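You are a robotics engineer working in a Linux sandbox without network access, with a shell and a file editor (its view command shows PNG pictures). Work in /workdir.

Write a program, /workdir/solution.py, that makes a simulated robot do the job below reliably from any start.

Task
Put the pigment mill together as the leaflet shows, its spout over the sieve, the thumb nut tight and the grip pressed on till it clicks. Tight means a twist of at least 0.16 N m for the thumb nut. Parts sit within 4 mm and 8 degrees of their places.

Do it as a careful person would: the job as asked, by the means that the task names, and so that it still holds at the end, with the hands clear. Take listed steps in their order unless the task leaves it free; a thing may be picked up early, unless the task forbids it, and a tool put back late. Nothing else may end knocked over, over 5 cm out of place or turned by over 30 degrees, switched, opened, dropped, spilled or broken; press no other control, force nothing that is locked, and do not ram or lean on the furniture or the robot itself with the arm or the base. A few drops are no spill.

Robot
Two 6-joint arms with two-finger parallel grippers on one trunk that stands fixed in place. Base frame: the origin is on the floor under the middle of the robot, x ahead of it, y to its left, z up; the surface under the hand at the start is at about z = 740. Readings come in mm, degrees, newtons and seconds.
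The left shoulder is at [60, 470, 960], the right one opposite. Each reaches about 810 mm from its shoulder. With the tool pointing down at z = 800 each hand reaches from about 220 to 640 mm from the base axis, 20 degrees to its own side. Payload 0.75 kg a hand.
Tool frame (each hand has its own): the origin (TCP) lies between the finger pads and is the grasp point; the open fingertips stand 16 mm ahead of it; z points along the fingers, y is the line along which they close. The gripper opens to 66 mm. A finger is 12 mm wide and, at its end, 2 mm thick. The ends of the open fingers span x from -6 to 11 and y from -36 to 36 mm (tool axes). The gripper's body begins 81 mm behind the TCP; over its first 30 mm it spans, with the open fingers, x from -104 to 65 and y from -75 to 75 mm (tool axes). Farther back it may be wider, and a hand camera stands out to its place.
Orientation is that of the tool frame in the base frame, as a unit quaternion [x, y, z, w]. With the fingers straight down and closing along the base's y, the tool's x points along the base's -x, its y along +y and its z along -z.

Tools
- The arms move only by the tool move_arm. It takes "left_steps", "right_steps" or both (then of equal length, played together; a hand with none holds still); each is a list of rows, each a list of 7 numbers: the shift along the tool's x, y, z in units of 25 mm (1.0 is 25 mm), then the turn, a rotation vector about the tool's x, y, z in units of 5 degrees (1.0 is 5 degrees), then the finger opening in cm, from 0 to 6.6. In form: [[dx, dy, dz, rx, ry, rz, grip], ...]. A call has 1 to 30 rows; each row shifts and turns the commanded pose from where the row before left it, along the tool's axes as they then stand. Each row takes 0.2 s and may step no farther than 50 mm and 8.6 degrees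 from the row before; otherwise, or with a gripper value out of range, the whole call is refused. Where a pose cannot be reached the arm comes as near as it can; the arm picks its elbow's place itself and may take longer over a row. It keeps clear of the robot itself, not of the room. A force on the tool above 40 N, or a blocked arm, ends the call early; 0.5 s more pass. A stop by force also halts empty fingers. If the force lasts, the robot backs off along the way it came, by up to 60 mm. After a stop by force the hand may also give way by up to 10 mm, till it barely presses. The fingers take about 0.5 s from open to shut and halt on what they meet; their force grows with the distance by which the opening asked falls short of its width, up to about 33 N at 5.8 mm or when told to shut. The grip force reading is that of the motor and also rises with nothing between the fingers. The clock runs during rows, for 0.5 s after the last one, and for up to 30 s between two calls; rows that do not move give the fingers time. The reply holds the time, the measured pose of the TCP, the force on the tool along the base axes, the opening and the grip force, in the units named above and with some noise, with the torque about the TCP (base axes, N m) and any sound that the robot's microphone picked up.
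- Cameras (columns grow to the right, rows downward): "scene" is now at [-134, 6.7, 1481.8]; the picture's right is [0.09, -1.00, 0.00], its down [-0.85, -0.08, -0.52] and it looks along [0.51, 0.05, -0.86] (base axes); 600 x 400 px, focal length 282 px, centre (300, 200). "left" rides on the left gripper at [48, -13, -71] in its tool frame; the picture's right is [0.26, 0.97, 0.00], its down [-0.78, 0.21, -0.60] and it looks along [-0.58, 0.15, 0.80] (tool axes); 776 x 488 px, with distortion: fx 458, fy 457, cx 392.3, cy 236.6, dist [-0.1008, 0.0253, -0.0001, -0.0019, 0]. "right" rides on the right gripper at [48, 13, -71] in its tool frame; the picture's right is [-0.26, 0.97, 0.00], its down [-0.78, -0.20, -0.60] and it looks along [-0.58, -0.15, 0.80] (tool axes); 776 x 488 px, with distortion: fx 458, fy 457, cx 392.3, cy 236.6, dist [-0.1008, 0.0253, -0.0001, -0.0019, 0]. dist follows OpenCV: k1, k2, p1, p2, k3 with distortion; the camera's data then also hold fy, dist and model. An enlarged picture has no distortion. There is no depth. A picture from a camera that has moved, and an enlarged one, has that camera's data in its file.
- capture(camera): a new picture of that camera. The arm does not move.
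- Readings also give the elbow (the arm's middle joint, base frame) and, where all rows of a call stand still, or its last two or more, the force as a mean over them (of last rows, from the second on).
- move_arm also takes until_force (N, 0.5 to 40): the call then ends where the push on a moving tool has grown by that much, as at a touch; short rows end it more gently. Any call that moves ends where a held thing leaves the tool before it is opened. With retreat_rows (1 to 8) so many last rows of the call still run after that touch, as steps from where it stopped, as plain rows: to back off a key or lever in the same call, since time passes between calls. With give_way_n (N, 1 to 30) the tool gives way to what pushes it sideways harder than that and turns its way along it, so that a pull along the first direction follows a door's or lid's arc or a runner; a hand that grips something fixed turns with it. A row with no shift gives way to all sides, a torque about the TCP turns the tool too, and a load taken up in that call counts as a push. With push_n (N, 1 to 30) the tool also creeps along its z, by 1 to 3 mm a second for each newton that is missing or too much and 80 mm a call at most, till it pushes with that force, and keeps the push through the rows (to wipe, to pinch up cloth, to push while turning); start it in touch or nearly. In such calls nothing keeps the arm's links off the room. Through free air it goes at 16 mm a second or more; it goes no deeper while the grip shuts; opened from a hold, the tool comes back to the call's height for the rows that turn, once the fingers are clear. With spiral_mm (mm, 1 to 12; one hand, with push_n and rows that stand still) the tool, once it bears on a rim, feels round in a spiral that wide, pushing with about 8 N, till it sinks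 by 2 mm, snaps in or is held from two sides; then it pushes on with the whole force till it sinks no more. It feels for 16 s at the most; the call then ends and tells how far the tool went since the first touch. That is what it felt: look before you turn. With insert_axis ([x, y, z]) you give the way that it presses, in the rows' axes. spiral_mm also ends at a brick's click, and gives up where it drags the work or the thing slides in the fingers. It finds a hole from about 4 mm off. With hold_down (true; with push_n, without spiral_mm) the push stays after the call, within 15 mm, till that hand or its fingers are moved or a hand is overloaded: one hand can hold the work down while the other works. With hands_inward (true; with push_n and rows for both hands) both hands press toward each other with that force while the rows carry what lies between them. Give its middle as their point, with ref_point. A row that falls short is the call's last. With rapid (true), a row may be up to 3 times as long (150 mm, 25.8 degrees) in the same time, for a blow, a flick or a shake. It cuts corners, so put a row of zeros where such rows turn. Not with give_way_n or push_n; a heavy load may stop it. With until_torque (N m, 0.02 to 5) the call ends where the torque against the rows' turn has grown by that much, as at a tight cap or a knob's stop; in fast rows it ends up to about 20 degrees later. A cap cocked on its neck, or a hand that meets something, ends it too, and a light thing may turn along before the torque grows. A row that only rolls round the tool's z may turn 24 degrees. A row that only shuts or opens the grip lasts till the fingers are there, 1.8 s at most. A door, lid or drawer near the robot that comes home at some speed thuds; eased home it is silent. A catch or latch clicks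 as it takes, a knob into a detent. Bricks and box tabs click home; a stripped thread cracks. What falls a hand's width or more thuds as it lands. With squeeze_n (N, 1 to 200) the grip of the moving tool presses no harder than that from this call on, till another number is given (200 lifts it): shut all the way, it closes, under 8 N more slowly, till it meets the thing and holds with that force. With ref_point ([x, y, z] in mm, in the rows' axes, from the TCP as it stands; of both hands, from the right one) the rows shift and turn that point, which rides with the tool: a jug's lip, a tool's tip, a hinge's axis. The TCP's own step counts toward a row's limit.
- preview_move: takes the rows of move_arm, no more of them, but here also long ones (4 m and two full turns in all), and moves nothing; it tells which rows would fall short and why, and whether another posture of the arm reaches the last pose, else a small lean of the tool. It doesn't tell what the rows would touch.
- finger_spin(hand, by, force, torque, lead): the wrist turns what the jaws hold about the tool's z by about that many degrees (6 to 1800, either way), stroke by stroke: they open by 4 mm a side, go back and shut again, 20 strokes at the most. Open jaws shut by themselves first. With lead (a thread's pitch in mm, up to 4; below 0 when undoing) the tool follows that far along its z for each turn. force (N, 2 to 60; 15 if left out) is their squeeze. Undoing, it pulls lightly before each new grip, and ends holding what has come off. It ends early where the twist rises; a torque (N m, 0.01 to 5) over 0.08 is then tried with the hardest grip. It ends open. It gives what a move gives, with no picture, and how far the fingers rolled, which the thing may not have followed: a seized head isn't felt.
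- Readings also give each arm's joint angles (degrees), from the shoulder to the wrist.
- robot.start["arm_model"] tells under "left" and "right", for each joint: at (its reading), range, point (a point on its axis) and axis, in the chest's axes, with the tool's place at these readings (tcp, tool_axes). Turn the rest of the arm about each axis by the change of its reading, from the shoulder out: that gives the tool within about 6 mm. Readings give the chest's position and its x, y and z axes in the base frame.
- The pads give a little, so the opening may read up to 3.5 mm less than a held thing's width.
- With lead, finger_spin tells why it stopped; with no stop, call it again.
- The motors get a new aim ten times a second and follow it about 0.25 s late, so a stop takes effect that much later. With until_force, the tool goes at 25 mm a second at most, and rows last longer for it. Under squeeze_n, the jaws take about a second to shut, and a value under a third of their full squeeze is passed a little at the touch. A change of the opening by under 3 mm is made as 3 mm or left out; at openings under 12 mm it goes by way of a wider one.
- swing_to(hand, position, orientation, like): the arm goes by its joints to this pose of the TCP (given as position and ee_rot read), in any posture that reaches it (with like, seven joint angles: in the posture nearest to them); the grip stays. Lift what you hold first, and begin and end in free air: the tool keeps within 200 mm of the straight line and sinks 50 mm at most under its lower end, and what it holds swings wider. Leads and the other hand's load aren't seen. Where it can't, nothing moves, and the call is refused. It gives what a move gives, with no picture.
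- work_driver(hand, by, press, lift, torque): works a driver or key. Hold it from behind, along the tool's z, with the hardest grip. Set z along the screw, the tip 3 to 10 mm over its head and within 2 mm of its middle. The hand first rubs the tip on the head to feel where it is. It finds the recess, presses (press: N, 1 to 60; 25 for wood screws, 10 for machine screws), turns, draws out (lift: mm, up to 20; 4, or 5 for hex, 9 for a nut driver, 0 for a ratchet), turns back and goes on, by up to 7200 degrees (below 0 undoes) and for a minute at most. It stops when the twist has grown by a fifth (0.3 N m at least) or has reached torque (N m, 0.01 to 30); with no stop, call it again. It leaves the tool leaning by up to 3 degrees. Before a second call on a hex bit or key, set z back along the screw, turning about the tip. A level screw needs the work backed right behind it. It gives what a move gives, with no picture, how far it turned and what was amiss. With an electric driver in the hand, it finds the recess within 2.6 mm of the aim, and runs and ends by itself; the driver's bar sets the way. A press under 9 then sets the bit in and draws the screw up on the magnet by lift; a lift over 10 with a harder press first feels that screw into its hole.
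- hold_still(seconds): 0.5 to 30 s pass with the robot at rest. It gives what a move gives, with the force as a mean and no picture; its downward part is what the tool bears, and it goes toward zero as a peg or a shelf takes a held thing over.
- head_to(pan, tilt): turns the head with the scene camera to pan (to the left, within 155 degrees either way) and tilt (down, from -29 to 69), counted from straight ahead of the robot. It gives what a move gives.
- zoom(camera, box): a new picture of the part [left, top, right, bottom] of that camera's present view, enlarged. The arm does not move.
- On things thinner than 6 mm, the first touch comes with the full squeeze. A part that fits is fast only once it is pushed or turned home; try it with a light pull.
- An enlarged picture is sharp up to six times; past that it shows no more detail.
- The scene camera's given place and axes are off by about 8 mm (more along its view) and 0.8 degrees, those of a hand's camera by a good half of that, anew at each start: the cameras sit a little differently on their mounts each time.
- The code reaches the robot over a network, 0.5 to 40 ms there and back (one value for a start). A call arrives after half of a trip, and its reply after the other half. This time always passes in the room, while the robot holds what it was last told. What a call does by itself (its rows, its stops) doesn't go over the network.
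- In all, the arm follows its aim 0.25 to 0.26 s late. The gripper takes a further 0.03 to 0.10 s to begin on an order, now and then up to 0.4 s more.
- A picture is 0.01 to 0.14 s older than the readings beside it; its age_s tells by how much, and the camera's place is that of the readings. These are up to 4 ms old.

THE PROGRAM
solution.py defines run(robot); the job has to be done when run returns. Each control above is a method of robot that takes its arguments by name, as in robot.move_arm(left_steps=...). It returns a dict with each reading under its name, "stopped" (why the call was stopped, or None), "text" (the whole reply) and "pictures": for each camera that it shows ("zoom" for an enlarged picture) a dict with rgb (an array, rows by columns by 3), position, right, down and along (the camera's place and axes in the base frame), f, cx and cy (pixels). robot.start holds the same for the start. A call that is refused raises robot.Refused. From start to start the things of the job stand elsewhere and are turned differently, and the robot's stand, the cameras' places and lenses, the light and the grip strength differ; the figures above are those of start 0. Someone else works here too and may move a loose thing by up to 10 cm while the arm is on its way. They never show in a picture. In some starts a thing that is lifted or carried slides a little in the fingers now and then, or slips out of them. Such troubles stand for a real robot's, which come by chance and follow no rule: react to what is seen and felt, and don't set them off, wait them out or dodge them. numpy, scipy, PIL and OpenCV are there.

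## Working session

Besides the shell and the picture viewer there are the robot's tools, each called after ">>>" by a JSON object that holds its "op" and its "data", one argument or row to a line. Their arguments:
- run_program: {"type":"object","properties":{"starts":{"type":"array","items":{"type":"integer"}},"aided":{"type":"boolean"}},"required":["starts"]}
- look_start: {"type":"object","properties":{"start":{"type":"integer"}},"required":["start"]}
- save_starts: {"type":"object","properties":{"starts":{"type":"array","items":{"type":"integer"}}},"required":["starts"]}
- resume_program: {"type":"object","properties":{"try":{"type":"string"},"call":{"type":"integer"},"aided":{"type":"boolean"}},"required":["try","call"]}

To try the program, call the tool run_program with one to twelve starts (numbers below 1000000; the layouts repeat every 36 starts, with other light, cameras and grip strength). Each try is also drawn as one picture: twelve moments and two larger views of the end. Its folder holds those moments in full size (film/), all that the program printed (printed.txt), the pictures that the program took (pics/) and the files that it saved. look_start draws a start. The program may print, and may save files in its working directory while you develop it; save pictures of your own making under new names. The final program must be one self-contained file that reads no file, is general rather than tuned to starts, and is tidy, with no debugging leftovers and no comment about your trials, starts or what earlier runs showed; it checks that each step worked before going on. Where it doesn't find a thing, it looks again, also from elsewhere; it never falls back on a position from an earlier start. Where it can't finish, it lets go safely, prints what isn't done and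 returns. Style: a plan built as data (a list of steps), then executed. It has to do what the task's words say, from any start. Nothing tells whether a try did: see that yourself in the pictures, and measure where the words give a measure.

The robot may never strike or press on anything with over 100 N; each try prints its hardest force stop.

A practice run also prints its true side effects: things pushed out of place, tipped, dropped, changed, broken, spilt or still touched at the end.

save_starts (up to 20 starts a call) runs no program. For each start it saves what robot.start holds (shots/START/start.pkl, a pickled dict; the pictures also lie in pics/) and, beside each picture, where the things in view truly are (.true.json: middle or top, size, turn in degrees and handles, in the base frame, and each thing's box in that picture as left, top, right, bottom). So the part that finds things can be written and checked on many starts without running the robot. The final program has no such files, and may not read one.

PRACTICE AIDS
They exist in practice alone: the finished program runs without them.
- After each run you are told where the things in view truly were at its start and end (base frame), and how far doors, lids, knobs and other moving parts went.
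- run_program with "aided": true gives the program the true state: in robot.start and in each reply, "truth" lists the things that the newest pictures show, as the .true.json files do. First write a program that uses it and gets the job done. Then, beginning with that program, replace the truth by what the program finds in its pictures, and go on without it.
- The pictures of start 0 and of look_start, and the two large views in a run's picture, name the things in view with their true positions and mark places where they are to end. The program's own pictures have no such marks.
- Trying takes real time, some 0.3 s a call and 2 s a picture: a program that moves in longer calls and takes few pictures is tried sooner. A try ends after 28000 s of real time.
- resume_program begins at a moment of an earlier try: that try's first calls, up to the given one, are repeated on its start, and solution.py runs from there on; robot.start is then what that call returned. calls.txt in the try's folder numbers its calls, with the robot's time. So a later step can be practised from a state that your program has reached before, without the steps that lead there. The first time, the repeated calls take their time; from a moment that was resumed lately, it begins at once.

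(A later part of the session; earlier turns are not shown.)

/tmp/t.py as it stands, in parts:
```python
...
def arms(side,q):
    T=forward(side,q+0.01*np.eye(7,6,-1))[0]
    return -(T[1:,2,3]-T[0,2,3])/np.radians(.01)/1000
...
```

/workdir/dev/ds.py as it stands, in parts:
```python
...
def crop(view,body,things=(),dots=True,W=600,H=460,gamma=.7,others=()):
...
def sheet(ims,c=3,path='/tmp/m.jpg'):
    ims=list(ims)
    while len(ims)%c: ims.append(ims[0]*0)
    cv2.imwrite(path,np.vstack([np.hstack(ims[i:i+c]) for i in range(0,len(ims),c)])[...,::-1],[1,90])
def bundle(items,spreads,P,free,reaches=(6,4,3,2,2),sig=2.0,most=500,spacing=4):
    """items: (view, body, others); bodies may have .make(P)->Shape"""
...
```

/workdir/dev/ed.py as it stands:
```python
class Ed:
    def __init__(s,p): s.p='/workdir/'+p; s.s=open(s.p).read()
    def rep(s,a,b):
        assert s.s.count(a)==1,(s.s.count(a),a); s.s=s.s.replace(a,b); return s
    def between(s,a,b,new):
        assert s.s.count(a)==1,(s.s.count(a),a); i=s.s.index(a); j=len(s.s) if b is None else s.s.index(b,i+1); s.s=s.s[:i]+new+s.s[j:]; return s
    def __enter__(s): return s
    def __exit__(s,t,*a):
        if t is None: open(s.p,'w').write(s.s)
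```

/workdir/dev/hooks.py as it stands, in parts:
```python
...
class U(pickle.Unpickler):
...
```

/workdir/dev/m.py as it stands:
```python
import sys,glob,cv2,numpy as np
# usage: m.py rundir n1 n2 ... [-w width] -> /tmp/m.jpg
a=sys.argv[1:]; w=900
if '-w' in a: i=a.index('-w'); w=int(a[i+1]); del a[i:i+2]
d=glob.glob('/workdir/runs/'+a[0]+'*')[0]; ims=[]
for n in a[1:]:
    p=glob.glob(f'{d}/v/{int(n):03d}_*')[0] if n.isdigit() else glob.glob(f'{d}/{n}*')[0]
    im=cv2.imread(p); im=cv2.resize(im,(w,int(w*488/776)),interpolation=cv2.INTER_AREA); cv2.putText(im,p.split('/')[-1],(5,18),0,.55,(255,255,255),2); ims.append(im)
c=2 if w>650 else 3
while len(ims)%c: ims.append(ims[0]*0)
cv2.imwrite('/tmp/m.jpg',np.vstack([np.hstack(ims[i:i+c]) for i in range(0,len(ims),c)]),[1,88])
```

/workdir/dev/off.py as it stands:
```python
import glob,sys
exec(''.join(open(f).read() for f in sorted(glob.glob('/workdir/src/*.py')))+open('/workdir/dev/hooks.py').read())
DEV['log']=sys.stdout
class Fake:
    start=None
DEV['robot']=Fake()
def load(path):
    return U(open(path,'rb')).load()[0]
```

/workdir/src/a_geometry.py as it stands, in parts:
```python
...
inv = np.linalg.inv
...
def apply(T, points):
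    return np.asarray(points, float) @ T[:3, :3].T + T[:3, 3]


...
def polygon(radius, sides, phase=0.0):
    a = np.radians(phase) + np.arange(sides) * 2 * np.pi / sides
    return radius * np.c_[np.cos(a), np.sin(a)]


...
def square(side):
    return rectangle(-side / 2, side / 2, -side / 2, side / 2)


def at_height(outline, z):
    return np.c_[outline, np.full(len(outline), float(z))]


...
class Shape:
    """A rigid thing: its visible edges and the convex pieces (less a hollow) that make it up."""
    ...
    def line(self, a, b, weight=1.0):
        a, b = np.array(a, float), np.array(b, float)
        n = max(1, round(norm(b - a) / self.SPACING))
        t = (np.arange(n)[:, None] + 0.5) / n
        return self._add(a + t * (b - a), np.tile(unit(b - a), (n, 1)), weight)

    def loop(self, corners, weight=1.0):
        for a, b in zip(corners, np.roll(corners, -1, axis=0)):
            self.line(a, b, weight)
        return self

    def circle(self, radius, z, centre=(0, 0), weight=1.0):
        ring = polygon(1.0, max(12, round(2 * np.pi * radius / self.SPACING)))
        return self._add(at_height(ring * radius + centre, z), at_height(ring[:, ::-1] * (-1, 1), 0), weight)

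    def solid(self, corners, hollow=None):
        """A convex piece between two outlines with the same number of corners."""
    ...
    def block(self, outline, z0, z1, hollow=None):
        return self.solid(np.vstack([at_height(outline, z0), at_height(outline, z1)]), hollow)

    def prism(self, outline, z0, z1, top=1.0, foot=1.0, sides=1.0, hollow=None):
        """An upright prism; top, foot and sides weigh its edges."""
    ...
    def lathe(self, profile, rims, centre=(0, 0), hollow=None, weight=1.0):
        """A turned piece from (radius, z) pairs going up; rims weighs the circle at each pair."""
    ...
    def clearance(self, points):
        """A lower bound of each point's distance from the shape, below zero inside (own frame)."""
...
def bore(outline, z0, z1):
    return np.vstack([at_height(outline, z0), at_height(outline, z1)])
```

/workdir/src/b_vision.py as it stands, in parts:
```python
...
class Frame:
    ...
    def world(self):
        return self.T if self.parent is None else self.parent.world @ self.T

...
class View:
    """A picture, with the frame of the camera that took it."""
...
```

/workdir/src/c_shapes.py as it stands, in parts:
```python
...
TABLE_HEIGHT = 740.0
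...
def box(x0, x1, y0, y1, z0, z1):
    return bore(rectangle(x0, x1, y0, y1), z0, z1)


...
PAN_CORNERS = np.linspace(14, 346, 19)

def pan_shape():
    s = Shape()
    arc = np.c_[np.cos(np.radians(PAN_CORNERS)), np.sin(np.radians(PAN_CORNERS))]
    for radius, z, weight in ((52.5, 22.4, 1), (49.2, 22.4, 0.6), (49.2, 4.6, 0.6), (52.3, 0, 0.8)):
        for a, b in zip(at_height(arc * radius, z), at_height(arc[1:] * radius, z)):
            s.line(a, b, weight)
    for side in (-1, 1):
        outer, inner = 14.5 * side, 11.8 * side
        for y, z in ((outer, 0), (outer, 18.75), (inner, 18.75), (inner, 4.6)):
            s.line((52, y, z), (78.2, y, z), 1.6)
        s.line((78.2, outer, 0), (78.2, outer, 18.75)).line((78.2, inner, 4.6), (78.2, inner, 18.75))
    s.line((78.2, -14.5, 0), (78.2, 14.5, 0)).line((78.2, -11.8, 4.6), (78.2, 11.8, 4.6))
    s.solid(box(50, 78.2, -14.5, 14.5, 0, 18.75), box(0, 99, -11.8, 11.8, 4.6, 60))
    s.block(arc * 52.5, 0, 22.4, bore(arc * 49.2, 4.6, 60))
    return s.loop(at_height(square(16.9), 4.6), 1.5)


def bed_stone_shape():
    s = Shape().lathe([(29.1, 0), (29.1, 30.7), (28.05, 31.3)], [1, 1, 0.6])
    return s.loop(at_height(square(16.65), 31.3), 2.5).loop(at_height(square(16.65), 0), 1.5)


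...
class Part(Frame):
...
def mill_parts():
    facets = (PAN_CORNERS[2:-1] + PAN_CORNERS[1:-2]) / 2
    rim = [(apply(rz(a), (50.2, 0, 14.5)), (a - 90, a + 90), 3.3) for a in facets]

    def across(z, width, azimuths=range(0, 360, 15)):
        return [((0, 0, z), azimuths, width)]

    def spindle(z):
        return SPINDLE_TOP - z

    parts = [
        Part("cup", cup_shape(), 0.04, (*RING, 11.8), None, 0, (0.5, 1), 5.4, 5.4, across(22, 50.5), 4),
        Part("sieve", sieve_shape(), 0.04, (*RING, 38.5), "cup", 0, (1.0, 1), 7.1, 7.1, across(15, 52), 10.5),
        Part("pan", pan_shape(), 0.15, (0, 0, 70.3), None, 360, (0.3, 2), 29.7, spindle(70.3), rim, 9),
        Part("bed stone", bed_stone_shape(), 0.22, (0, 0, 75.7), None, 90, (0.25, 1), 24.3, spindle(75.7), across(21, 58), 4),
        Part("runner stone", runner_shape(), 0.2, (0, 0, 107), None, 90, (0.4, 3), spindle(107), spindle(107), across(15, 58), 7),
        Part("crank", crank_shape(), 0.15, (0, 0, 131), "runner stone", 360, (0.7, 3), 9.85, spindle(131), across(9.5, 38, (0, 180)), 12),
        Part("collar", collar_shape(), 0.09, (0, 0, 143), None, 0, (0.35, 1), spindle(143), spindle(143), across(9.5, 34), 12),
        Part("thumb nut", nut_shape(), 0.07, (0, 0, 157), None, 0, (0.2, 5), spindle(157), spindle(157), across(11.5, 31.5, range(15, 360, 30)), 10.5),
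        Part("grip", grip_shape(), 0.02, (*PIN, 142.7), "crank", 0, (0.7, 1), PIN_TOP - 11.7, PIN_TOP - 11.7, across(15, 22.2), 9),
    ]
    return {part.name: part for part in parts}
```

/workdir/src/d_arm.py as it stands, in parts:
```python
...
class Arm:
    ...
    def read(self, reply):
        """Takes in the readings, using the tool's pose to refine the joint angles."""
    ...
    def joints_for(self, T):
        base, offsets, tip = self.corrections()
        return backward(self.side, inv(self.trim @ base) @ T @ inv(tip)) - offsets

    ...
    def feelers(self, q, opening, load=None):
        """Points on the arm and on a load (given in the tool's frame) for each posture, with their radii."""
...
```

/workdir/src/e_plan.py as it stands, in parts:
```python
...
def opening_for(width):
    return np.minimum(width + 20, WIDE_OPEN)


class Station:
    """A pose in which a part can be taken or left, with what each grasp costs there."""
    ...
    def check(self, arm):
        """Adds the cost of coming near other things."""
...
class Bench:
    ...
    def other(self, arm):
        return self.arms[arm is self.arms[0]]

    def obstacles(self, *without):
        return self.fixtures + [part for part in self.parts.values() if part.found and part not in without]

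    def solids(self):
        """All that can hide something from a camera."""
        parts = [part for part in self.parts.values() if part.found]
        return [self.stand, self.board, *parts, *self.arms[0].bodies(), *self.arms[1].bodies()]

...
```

View /tmp/m.jpg

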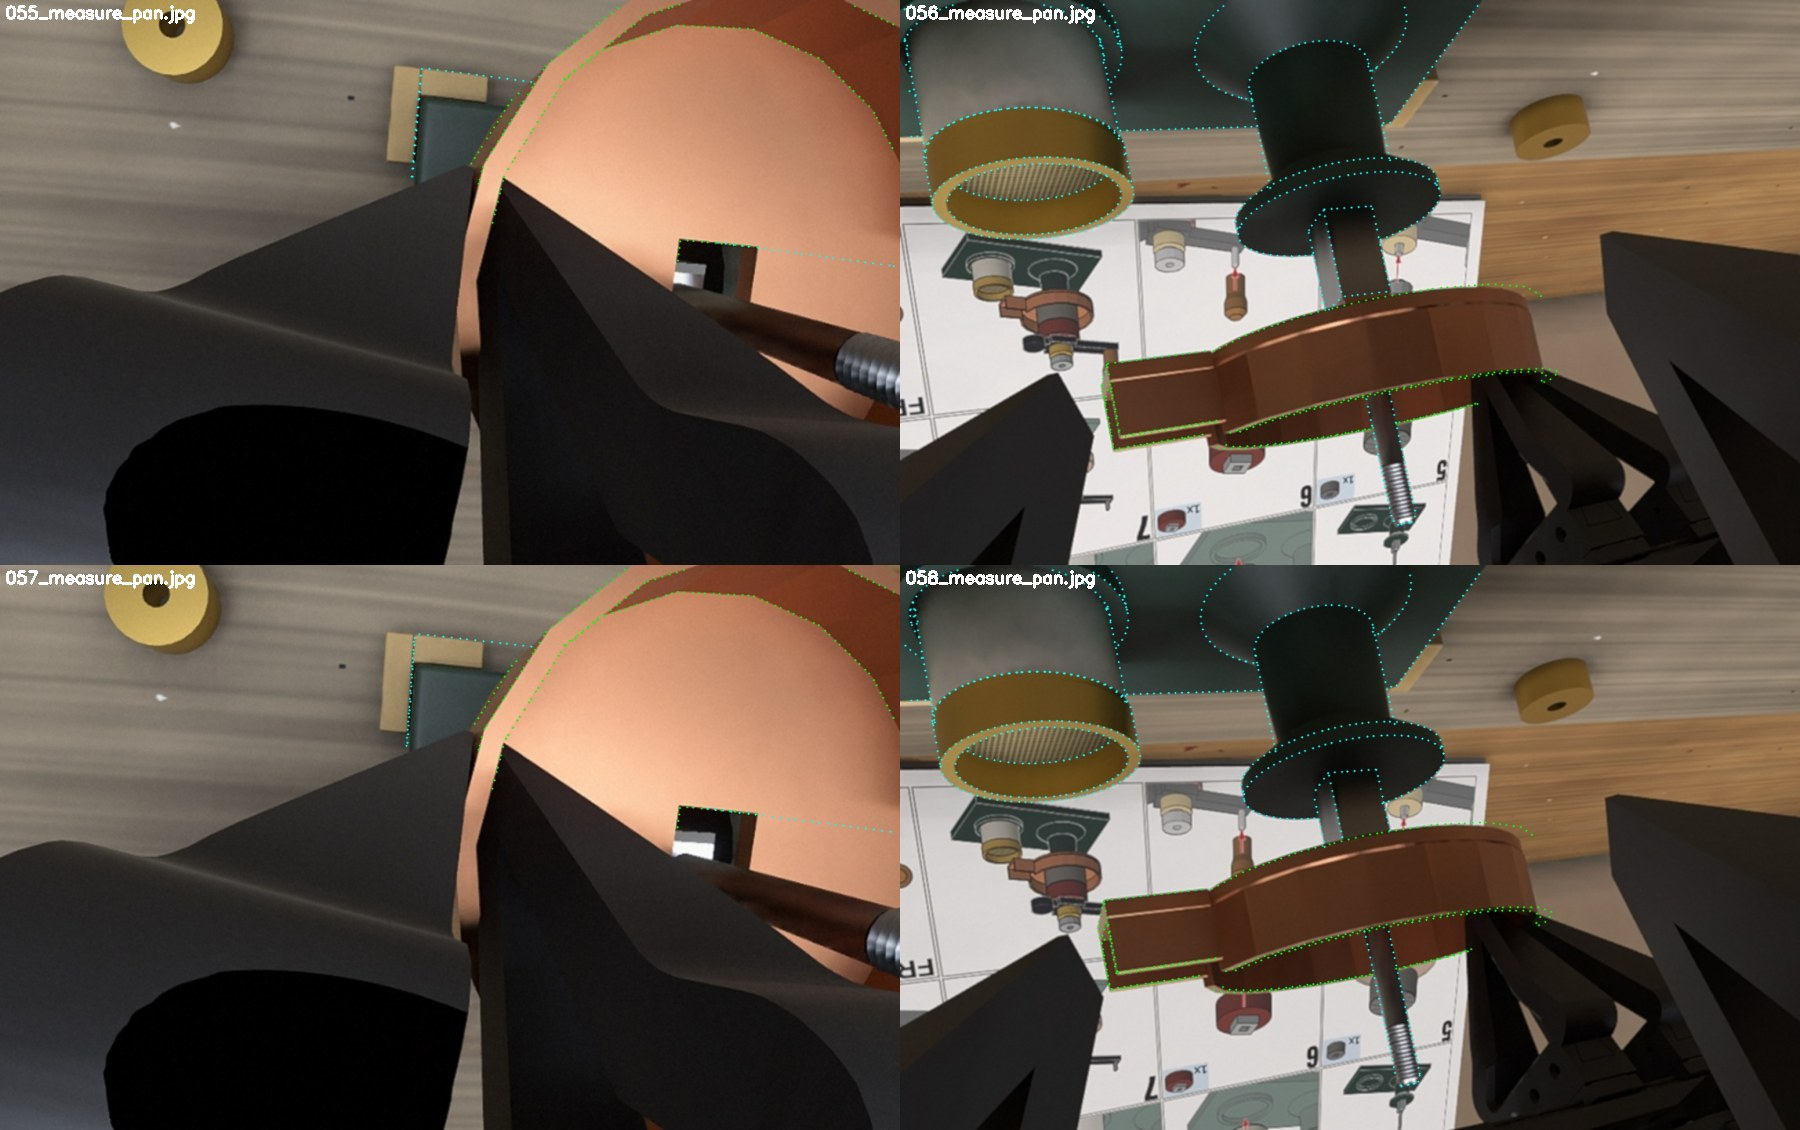

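```bash
cd /workdir && cat > dev/pb.py <<'E'
exec(open('/workdir/dev/ds.py').read())
import json
from PIL import Image
def pics(run):
    calls=[l.split() for l in open(run+'/calls.txt') if l.split()[0].isdigit()]
    ns=[int(c[0]) for c in calls if c[-1] in('capture','zoom')]
    fs=[p for p in sorted(glob.glob(run+'/pics/*.png')) if not os.path.basename(p).startswith('000')]
    return dict(zip(ns,fs))
def pic(p): return dict(json.load(open(p[:-3]+'json')),rgb=np.array(Image.open(p).convert('RGB')))
def mkpan(P):
    s = Shape()
    A=np.linspace(P['a0'],360-P['a0'],19)
    arc = np.c_[np.cos(np.radians(A)), np.sin(np.radians(A))]
    for radius, z, weight in ((P['ro'], P['h'], 1), (P['ri'], P['h'], 0.6), (P['ri'], P['fl'], 0.6)):
        for a, b in zip(at_height(arc * radius, z), at_height(arc[1:] * radius, z)): s.line(a, b, weight)
    ring=at_height(polygon(P['rb'],72),0)[3:-2]
    for a,b in zip(ring,ring[1:]): s.line(a,b,0.8)
    for side in (-1, 1):
        outer, inner = P['wo'] * side, P['wi'] * side
        for y, z in ((outer, 0), (outer, P['sh']), (inner, P['sh']), (inner, P['fl'])):
            s.line((52, y, z), (P['e'], y, z), 1.6)
        s.line((P['e'], outer, 0), (P['e'], outer, P['sh'])).line((P['e'], inner, P['fl']), (P['e'], inner, P['sh']))
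    s.line((P['e'], -P['wo'], 0), (P['e'], P['wo'], 0)).line((P['e'], -P['wi'], P['fl']), (P['e'], P['wi'], P['fl']))
    s.solid(box(50, P['e'], -P['wo'], P['wo'], 0, P['sh']), box(0, 99, -P['wi'], P['wi'], P['fl'], 60))
    s.block(arc * P['ro'], 0, P['h'], bore(arc * P['ri'], P['fl'], 60))
    return s.loop(at_height(square(P['hole']), P['fl']), 1.5)
P=dict(a0=14,ro=52.5,ri=49.2,h=22.4,fl=4.6,rb=52,wo=14.5,wi=11.8,sh=18.75,e=78.2,hole=16.9)
items=[];spreads={};show=[]
for run in ('runs/023_start38','runs/023_start40'):
    pp=pics(run)
    for k in (6,7,8,9,10):
        f,call,tr=U(open(f'{run}/ck_{k}.pkl','rb')).load()
        a,b=pic(pp[call-1]),pic(pp[call])
        arm=f.arms['right' in pp[call-1]]; w=f.bench.other(arm)
        for x in f.arms: x.lens=None
        f.lookout=None
        views=[View(a,arm.camera),View(b,w.camera)]
        pan=f.parts['pan']; pan.make=mkpan
        th=f.bench.solids()
        for v in views:
            for body in [f.bench.stand]+[p for p in f.parts.values() if p.seated]: items.append((v,body,th))
            show.append((v,pan,th))
        spreads.update({arm.tool:(1.5,.4),w.tool:(1.5,.4)})
        for p in f.parts.values():
            if p.seated: spreads[p]=(p.play[0],)*2+(.4,.3,.3,p.play[1])
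sc=bundle(items,spreads,P,[],reaches=(4,3,2))
print(np.nanmean([s for s,i in zip(sc,items) if hasattr(i[1],'make')]))
sc=bundle(items,spreads,P,list(P),reaches=(6,4,3,2,2))
print(np.nanmean([s for s,i in zip(sc,items) if hasattr(i[1],'make')]))
print([round(p.T[2,3]-752,2) for p in spreads if hasattr(p,'make')])
sheet([crop(*s) for s in show[:4]+show[10:12]])
E
time python3 dev/pb.py
```

```text
score 0.763 
0.8179194266635761
score 0.773 a0=13.83(0.22) ro=52.50(0.02) ri=49.25(0.02) h=22.89(0.04) fl=5.14(0.04) rb=51.61(0.06) wo=14.51(0.02) wi=11.60(0.02) sh=19.60(0.04) e=78.30(0.05) hole=17.15(0.12)
0.8494457379092445
[np.float64(70.11), np.float64(70.24), np.float64(70.21), np.float64(70.44), np.float64(70.35), np.float64(70.18), np.float64(70.07), np.float64(70.09), np.float64(70.0), np.float64(70.08)]
real	0m13.467s
user	0m13.717s
sys	0m0.602s
```

View /tmp/m.jpg

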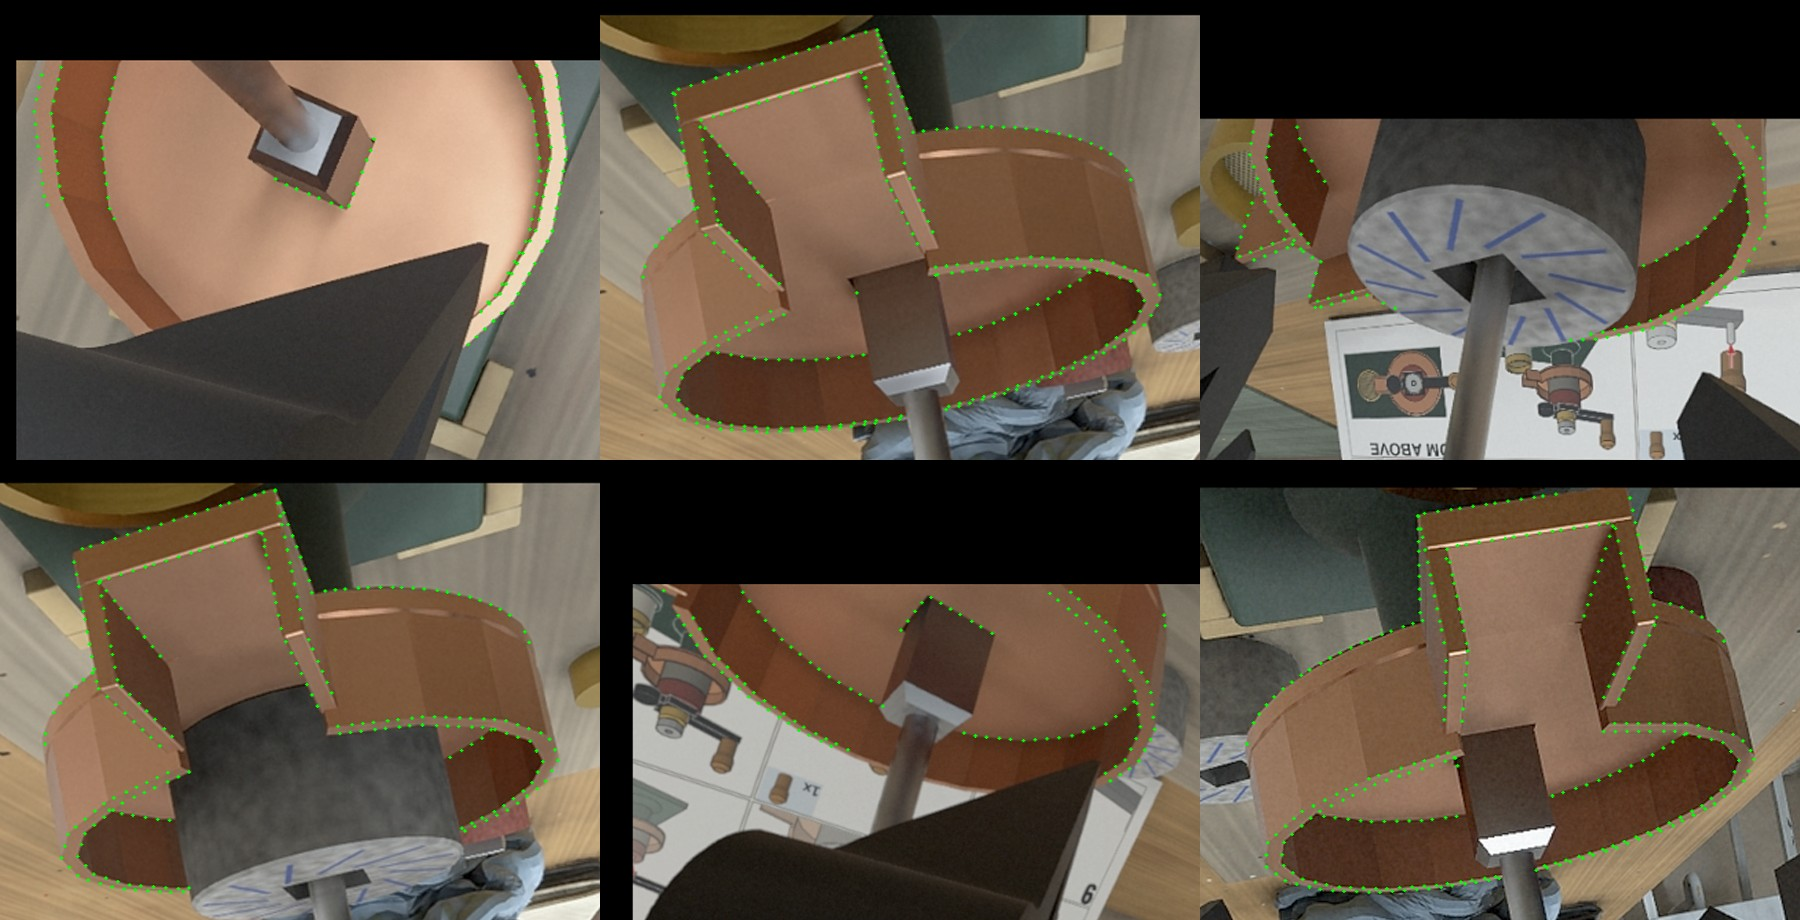

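```bash
cd /workdir && python3 - <<'E'
import sys; sys.path.insert(0,'dev')
from ed import Ed
with Ed('src/c_shapes.py') as e:
    e.between("def pan_shape():","def bed_stone_shape():",'''def pan_shape():
    s = Shape()
    arc = np.c_[np.cos(np.radians(PAN_CORNERS)), np.sin(np.radians(PAN_CORNERS))]
    for corners, weight in ((at_height(arc * 52.5, 22.95), 1), (at_height(arc * 49.25, 22.95), 0.6), (at_height(arc * 49.25, 5.1), 0.6),
                            (at_height(polygon(51.7, 72), 0)[3:-2], 0.8)):
        for a, b in zip(corners, corners[1:]):
            s.line(a, b, weight)
    for side in (-1, 1):
        outer, inner = 14.5 * side, 11.6 * side
        for y, z in ((outer, 0), (outer, 19.65), (inner, 19.65), (inner, 5.1)):
            s.line((52, y, z), (78.25, y, z), 1.6)
        s.line((78.25, outer, 0), (78.25, outer, 19.65)).line((78.25, inner, 5.1), (78.25, inner, 19.65))
    s.line((78.25, -14.5, 0), (78.25, 14.5, 0)).line((78.25, -11.6, 5.1), (78.25, 11.6, 5.1))
    s.solid(box(50, 78.25, -14.5, 14.5, 0, 19.65), box(0, 99, -11.6, 11.6, 5.1, 60))
    s.block(arc * 52.5, 0, 22.95, bore(arc * 49.25, 5.1, 60))
    return s.loop(at_height(square(17), 5.1), 1.5).loop(at_height(square(17), 0), 1.5)


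''')
    e.rep('(0, 0, 70.3), None, 360, (0.3, 2), 29.7, spindle(70.3)','(0, 0, 70.1), None, 360, (0.3, 2), 29.9, spindle(70.1)')
    e.rep('(50.2, 0, 14.5)','(50.2, 0, 15)')
E
cat > dev/pb2.py <<'E'
exec(open('/workdir/dev/pb.py').read().split('def mkpan')[0])
MK={
'bed stone':lambda P: Shape().lathe([(P['br'],0),(P['br'],P['bh1']),(P['br2'],P['bh'])],[1,1,.6]).loop(at_height(square(P['bs']),P['bh']),2.5),
'runner stone':lambda P: Shape().lathe([(P['rr'],0),(P['rr'],P['rh'])],[1,1]).prism(square(P['rs']),P['rh'],P['rt'],foot=.5,sides=.5).loop(at_height(square(P['ri']),P['rt'])),
'collar':lambda P: Shape().lathe([(P['cr'],0),(P['cr'],P['ch'])],[1,1]).circle(P['ci'],P['ch']),
'cup':lambda P: Shape().lathe([(P['ur'],0),(P['ur'],P['uh'])],[.4,1],hollow=bore(polygon(22.1,20),3.5,60)).circle(P['ui'],P['uh']),
}
P=dict(br=29.1,bh1=30.7,br2=28.05,bh=31.3,bs=16.65,rr=29,rh=23.95,rs=23.6,rt=33.85,ri=10,cr=17.12,ch=13.95,ci=4.4,ur=25.35,uh=33.7,ui=22.1)
items=[];spreads={};show=[]; fresh=mill_parts()
for run,ks in (('runs/023_start38',range(4,11)),('runs/023_start40',range(4,11)),('runs/023_start37',(4,5)),('runs/023_start42',(4,5))):
    pp=pics(run)
    for k in ks:
        f,call,tr=U(open(f'{run}/ck_{k}.pkl','rb')).load()
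        a,b=pic(pp[call-1]),pic(pp[call])
        arm=f.arms['right' in pp[call-1]]; w=f.bench.other(arm)
        for x in f.arms: x.lens=None
        f.lookout=None
        views=[View(a,arm.camera),View(b,w.camera)]
        for n,p in f.parts.items():
            p.shape=fresh[n].shape
            if n in MK: p.make=MK[n]
        th=f.bench.solids()
        for v in views:
            for body in [f.bench.stand]+[p for p in f.parts.values() if p.seated]: items.append((v,body,th))
            if k==7: show.append((v,f.parts['bed stone'],th))
            if k==8 and v is views[1]: show.append((v,f.parts['runner stone'],th))
        spreads.update({arm.tool:(1.5,.4),w.tool:(1.5,.4)})
        for p in f.parts.values():
            if p.seated: spreads[p]=(p.play[0],)*2+(.4,.3,.3,p.play[1])
sc=bundle(items,spreads,P,list(P),reaches=(6,4,3,2,2))
for n in fresh:
    z=[p.T[2,3]-752 for p in spreads if getattr(p,'name','')==n]
    if z: print(n,np.mean(z).round(2),np.std(z).round(2))
sheet([crop(*s) for s in show])
E
time python3 dev/pb2.py
```

```text
score 0.754 br=29.10(0.02) bh1=30.73(0.10) br2=29.46(0.05) bh=31.25(0.10) bs=16.64(0.08) rr=29.07(0.02) rh=24.04(0.04) rs=23.81(0.05) rt=33.94(0.05) ri=9.76(0.09) cr=17.14(0.03) ch=13.99(0.08) ci=4.47(0.07) ur=25.19(0.02) uh=33.44(0.14) ui=21.95(0.02)
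cup 11.77 0.15
sieve 38.56 0.13
pan 70.08 0.1
bed stone 75.94 0.24
runner stone 107.03 0.12
crank 131.24 0.08
collar 143.19 0.01
real	0m10.740s
user	0m10.652s
sys	0m0.792s
```

View /tmp/m.jpg

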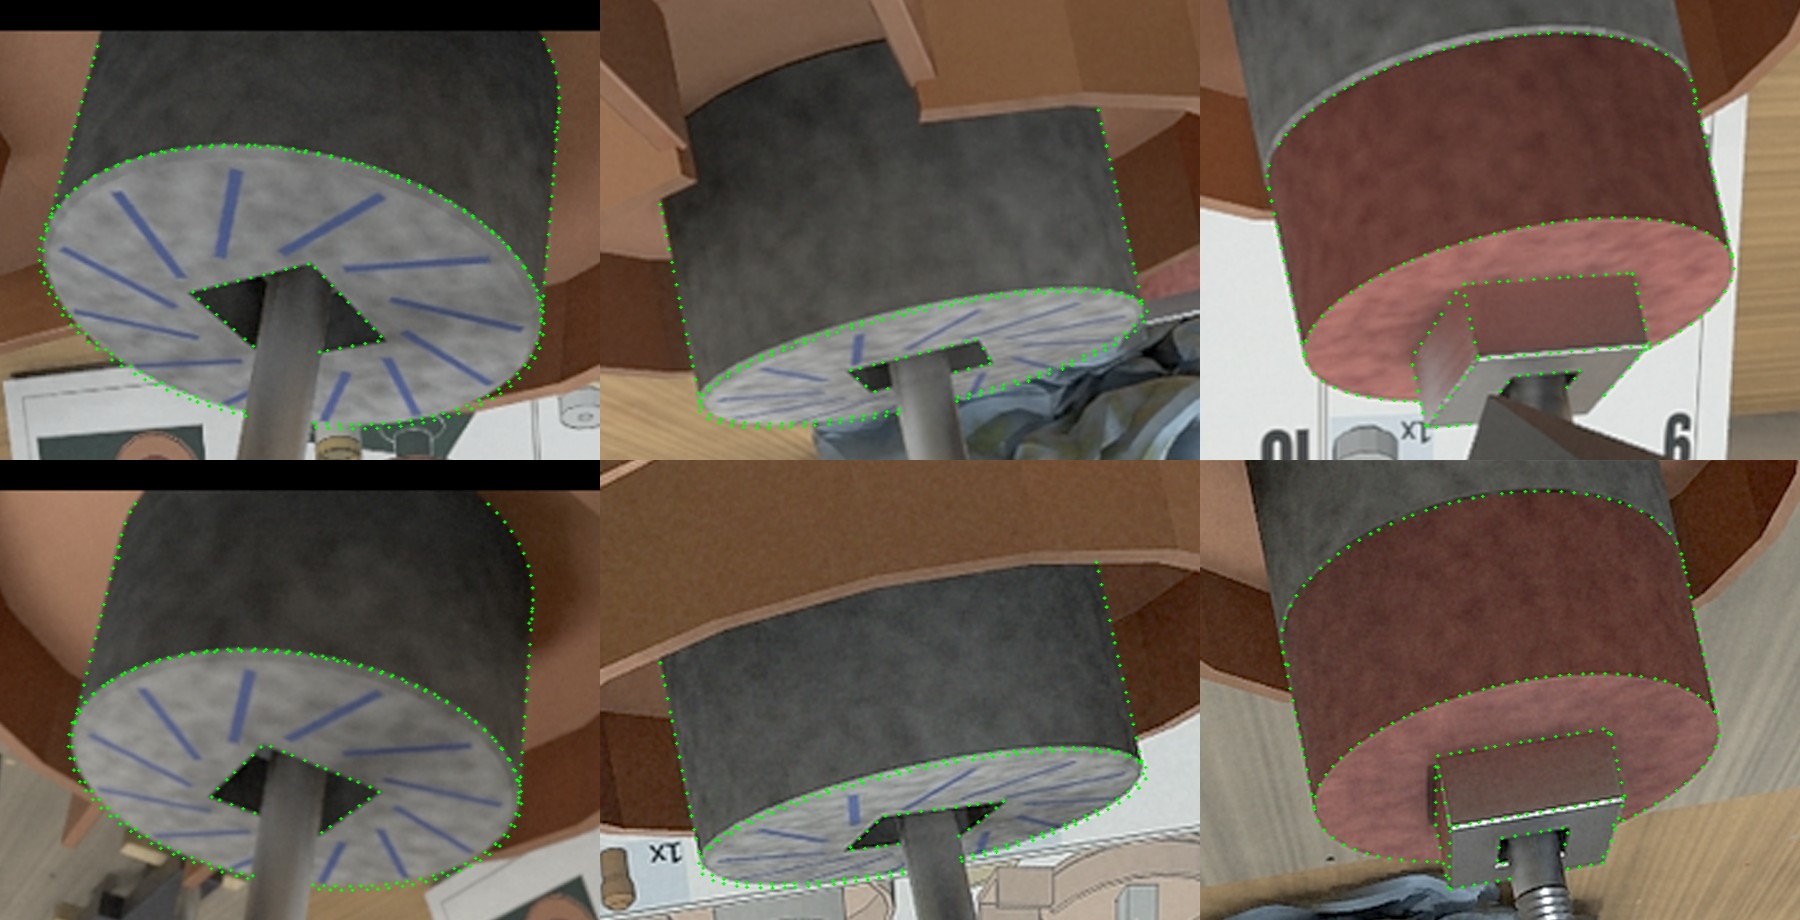

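```bash
cd /workdir && cat > /tmp/g.py <<'E'
exec(open('/workdir/dev/off.py').read())
f=load('runs/023_start40/ck_trouble624.pkl'); b=f.bench; p=f.parts['grip']
print(p.centre,p.world[:3,2],apply(inv(b.board.world),p.centre))
here=Station(b,p,p.world,(35,),TABLE_HEIGHT)
for a in f.arms:
    c=here.costs[a].copy(); print(a.name,np.isfinite(c).sum(),c.min())
    for i in np.argsort(c)[:8]:
        if not np.isfinite(c[i]): break
        q=a.joints_for(here.tools[i]); print(c[i].round(2),here.tools[i][:3,2],here.tools[i][:3,1],q,[clearance(*a.feelers(q,opening_for(22.2)),[t],cap=5.)[0].round(1) for t in b.obstacles(p)[:6]])
    here.check(a); print(np.isfinite(here.costs[a]).sum(),here.costs[a].min())
E
python3 /tmp/g.py; python3 dev/m.py 023_start40 $(ls runs/023_start40/v | grep parts | tail -1| cut -c1-3) -w 1400; python3 -c "
import cv2,glob
im=cv2.imread(sorted(glob.glob('/workdir/runs/023_start40/v/*parts*'))[-1]); print(im.shape); cv2.imwrite('/tmp/m.jpg',im[:, im.shape[1]//2:])"
```

```text
[ 655.85 -306.72  752.62] [0.07 0.99 0.09] [349.05 171.61   0.62]
left 0 inf
0 inf
right 36 0.9382367091729982
0.94 [ 0.27  0.2  -0.94] [-0.96  0.09 -0.25] [ 13.06  53.97  64.13   8.79  44.28 -79.69] [np.float64(-2.2), np.float64(5.0), np.float64(5.0), np.float64(5.0), np.float64(5.0), np.float64(5.0)]
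0.95 [ 0.27  0.2  -0.94] [ 0.96 -0.09  0.25] [12.44 54.31 63.52  9.36 45.07 99.36] [np.float64(-1.9), np.float64(5.0), np.float64(5.0), np.float64(5.0), np.float64(5.0), np.float64(5.0)]
0.96 [ 0.27  0.32 -0.91] [-0.96  0.09 -0.25] [ 10.35  53.62  66.43  21.4   42.59 -91.76] [np.float64(-2.6), np.float64(5.0), np.float64(5.0), np.float64(5.0), np.float64(5.0), np.float64(5.0)]
0.98 [ 0.27  0.32 -0.91] [ 0.96 -0.09  0.25] [ 9.75 54.11 65.63 21.73 43.54 87.54] [np.float64(-2.2), np.float64(5.0), np.float64(5.0), np.float64(5.0), np.float64(5.0), np.float64(5.0)]
1.02 [ 0.26  0.07 -0.96] [-0.96  0.09 -0.25] [ 15.74  55.27  60.65  -2.5   48.23 -69.16] [np.float64(-1.7), np.float64(5.0), np.float64(5.0), np.float64(5.0), np.float64(5.0), np.float64(5.0)]
1.04 [ 0.26  0.07 -0.96] [ 0.96 -0.09  0.25] [ 15.12  55.45  60.22  -1.84  48.83 109.8 ] [np.float64(-1.5), np.float64(5.0), np.float64(5.0), np.float64(5.0), np.float64(5.0), np.float64(5.0)]
1.06 [ 0.27  0.44 -0.86] [-0.96  0.09 -0.25] [   7.69   54.16   67.62   34.03   43.29 -103.95] [np.float64(-2.9), np.float64(5.0), np.float64(5.0), np.float64(5.0), np.float64(5.0), np.float64(5.0)]
1.07 [ 0.27  0.44 -0.86] [ 0.96 -0.09  0.25] [ 7.12 54.81 66.62 34.02 44.34 75.71] [np.float64(-2.3), np.float64(5.0), np.float64(2.7), np.float64(5.0), np.float64(5.0), np.float64(5.0)]
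0 inf
(1200, 2400, 3)
```

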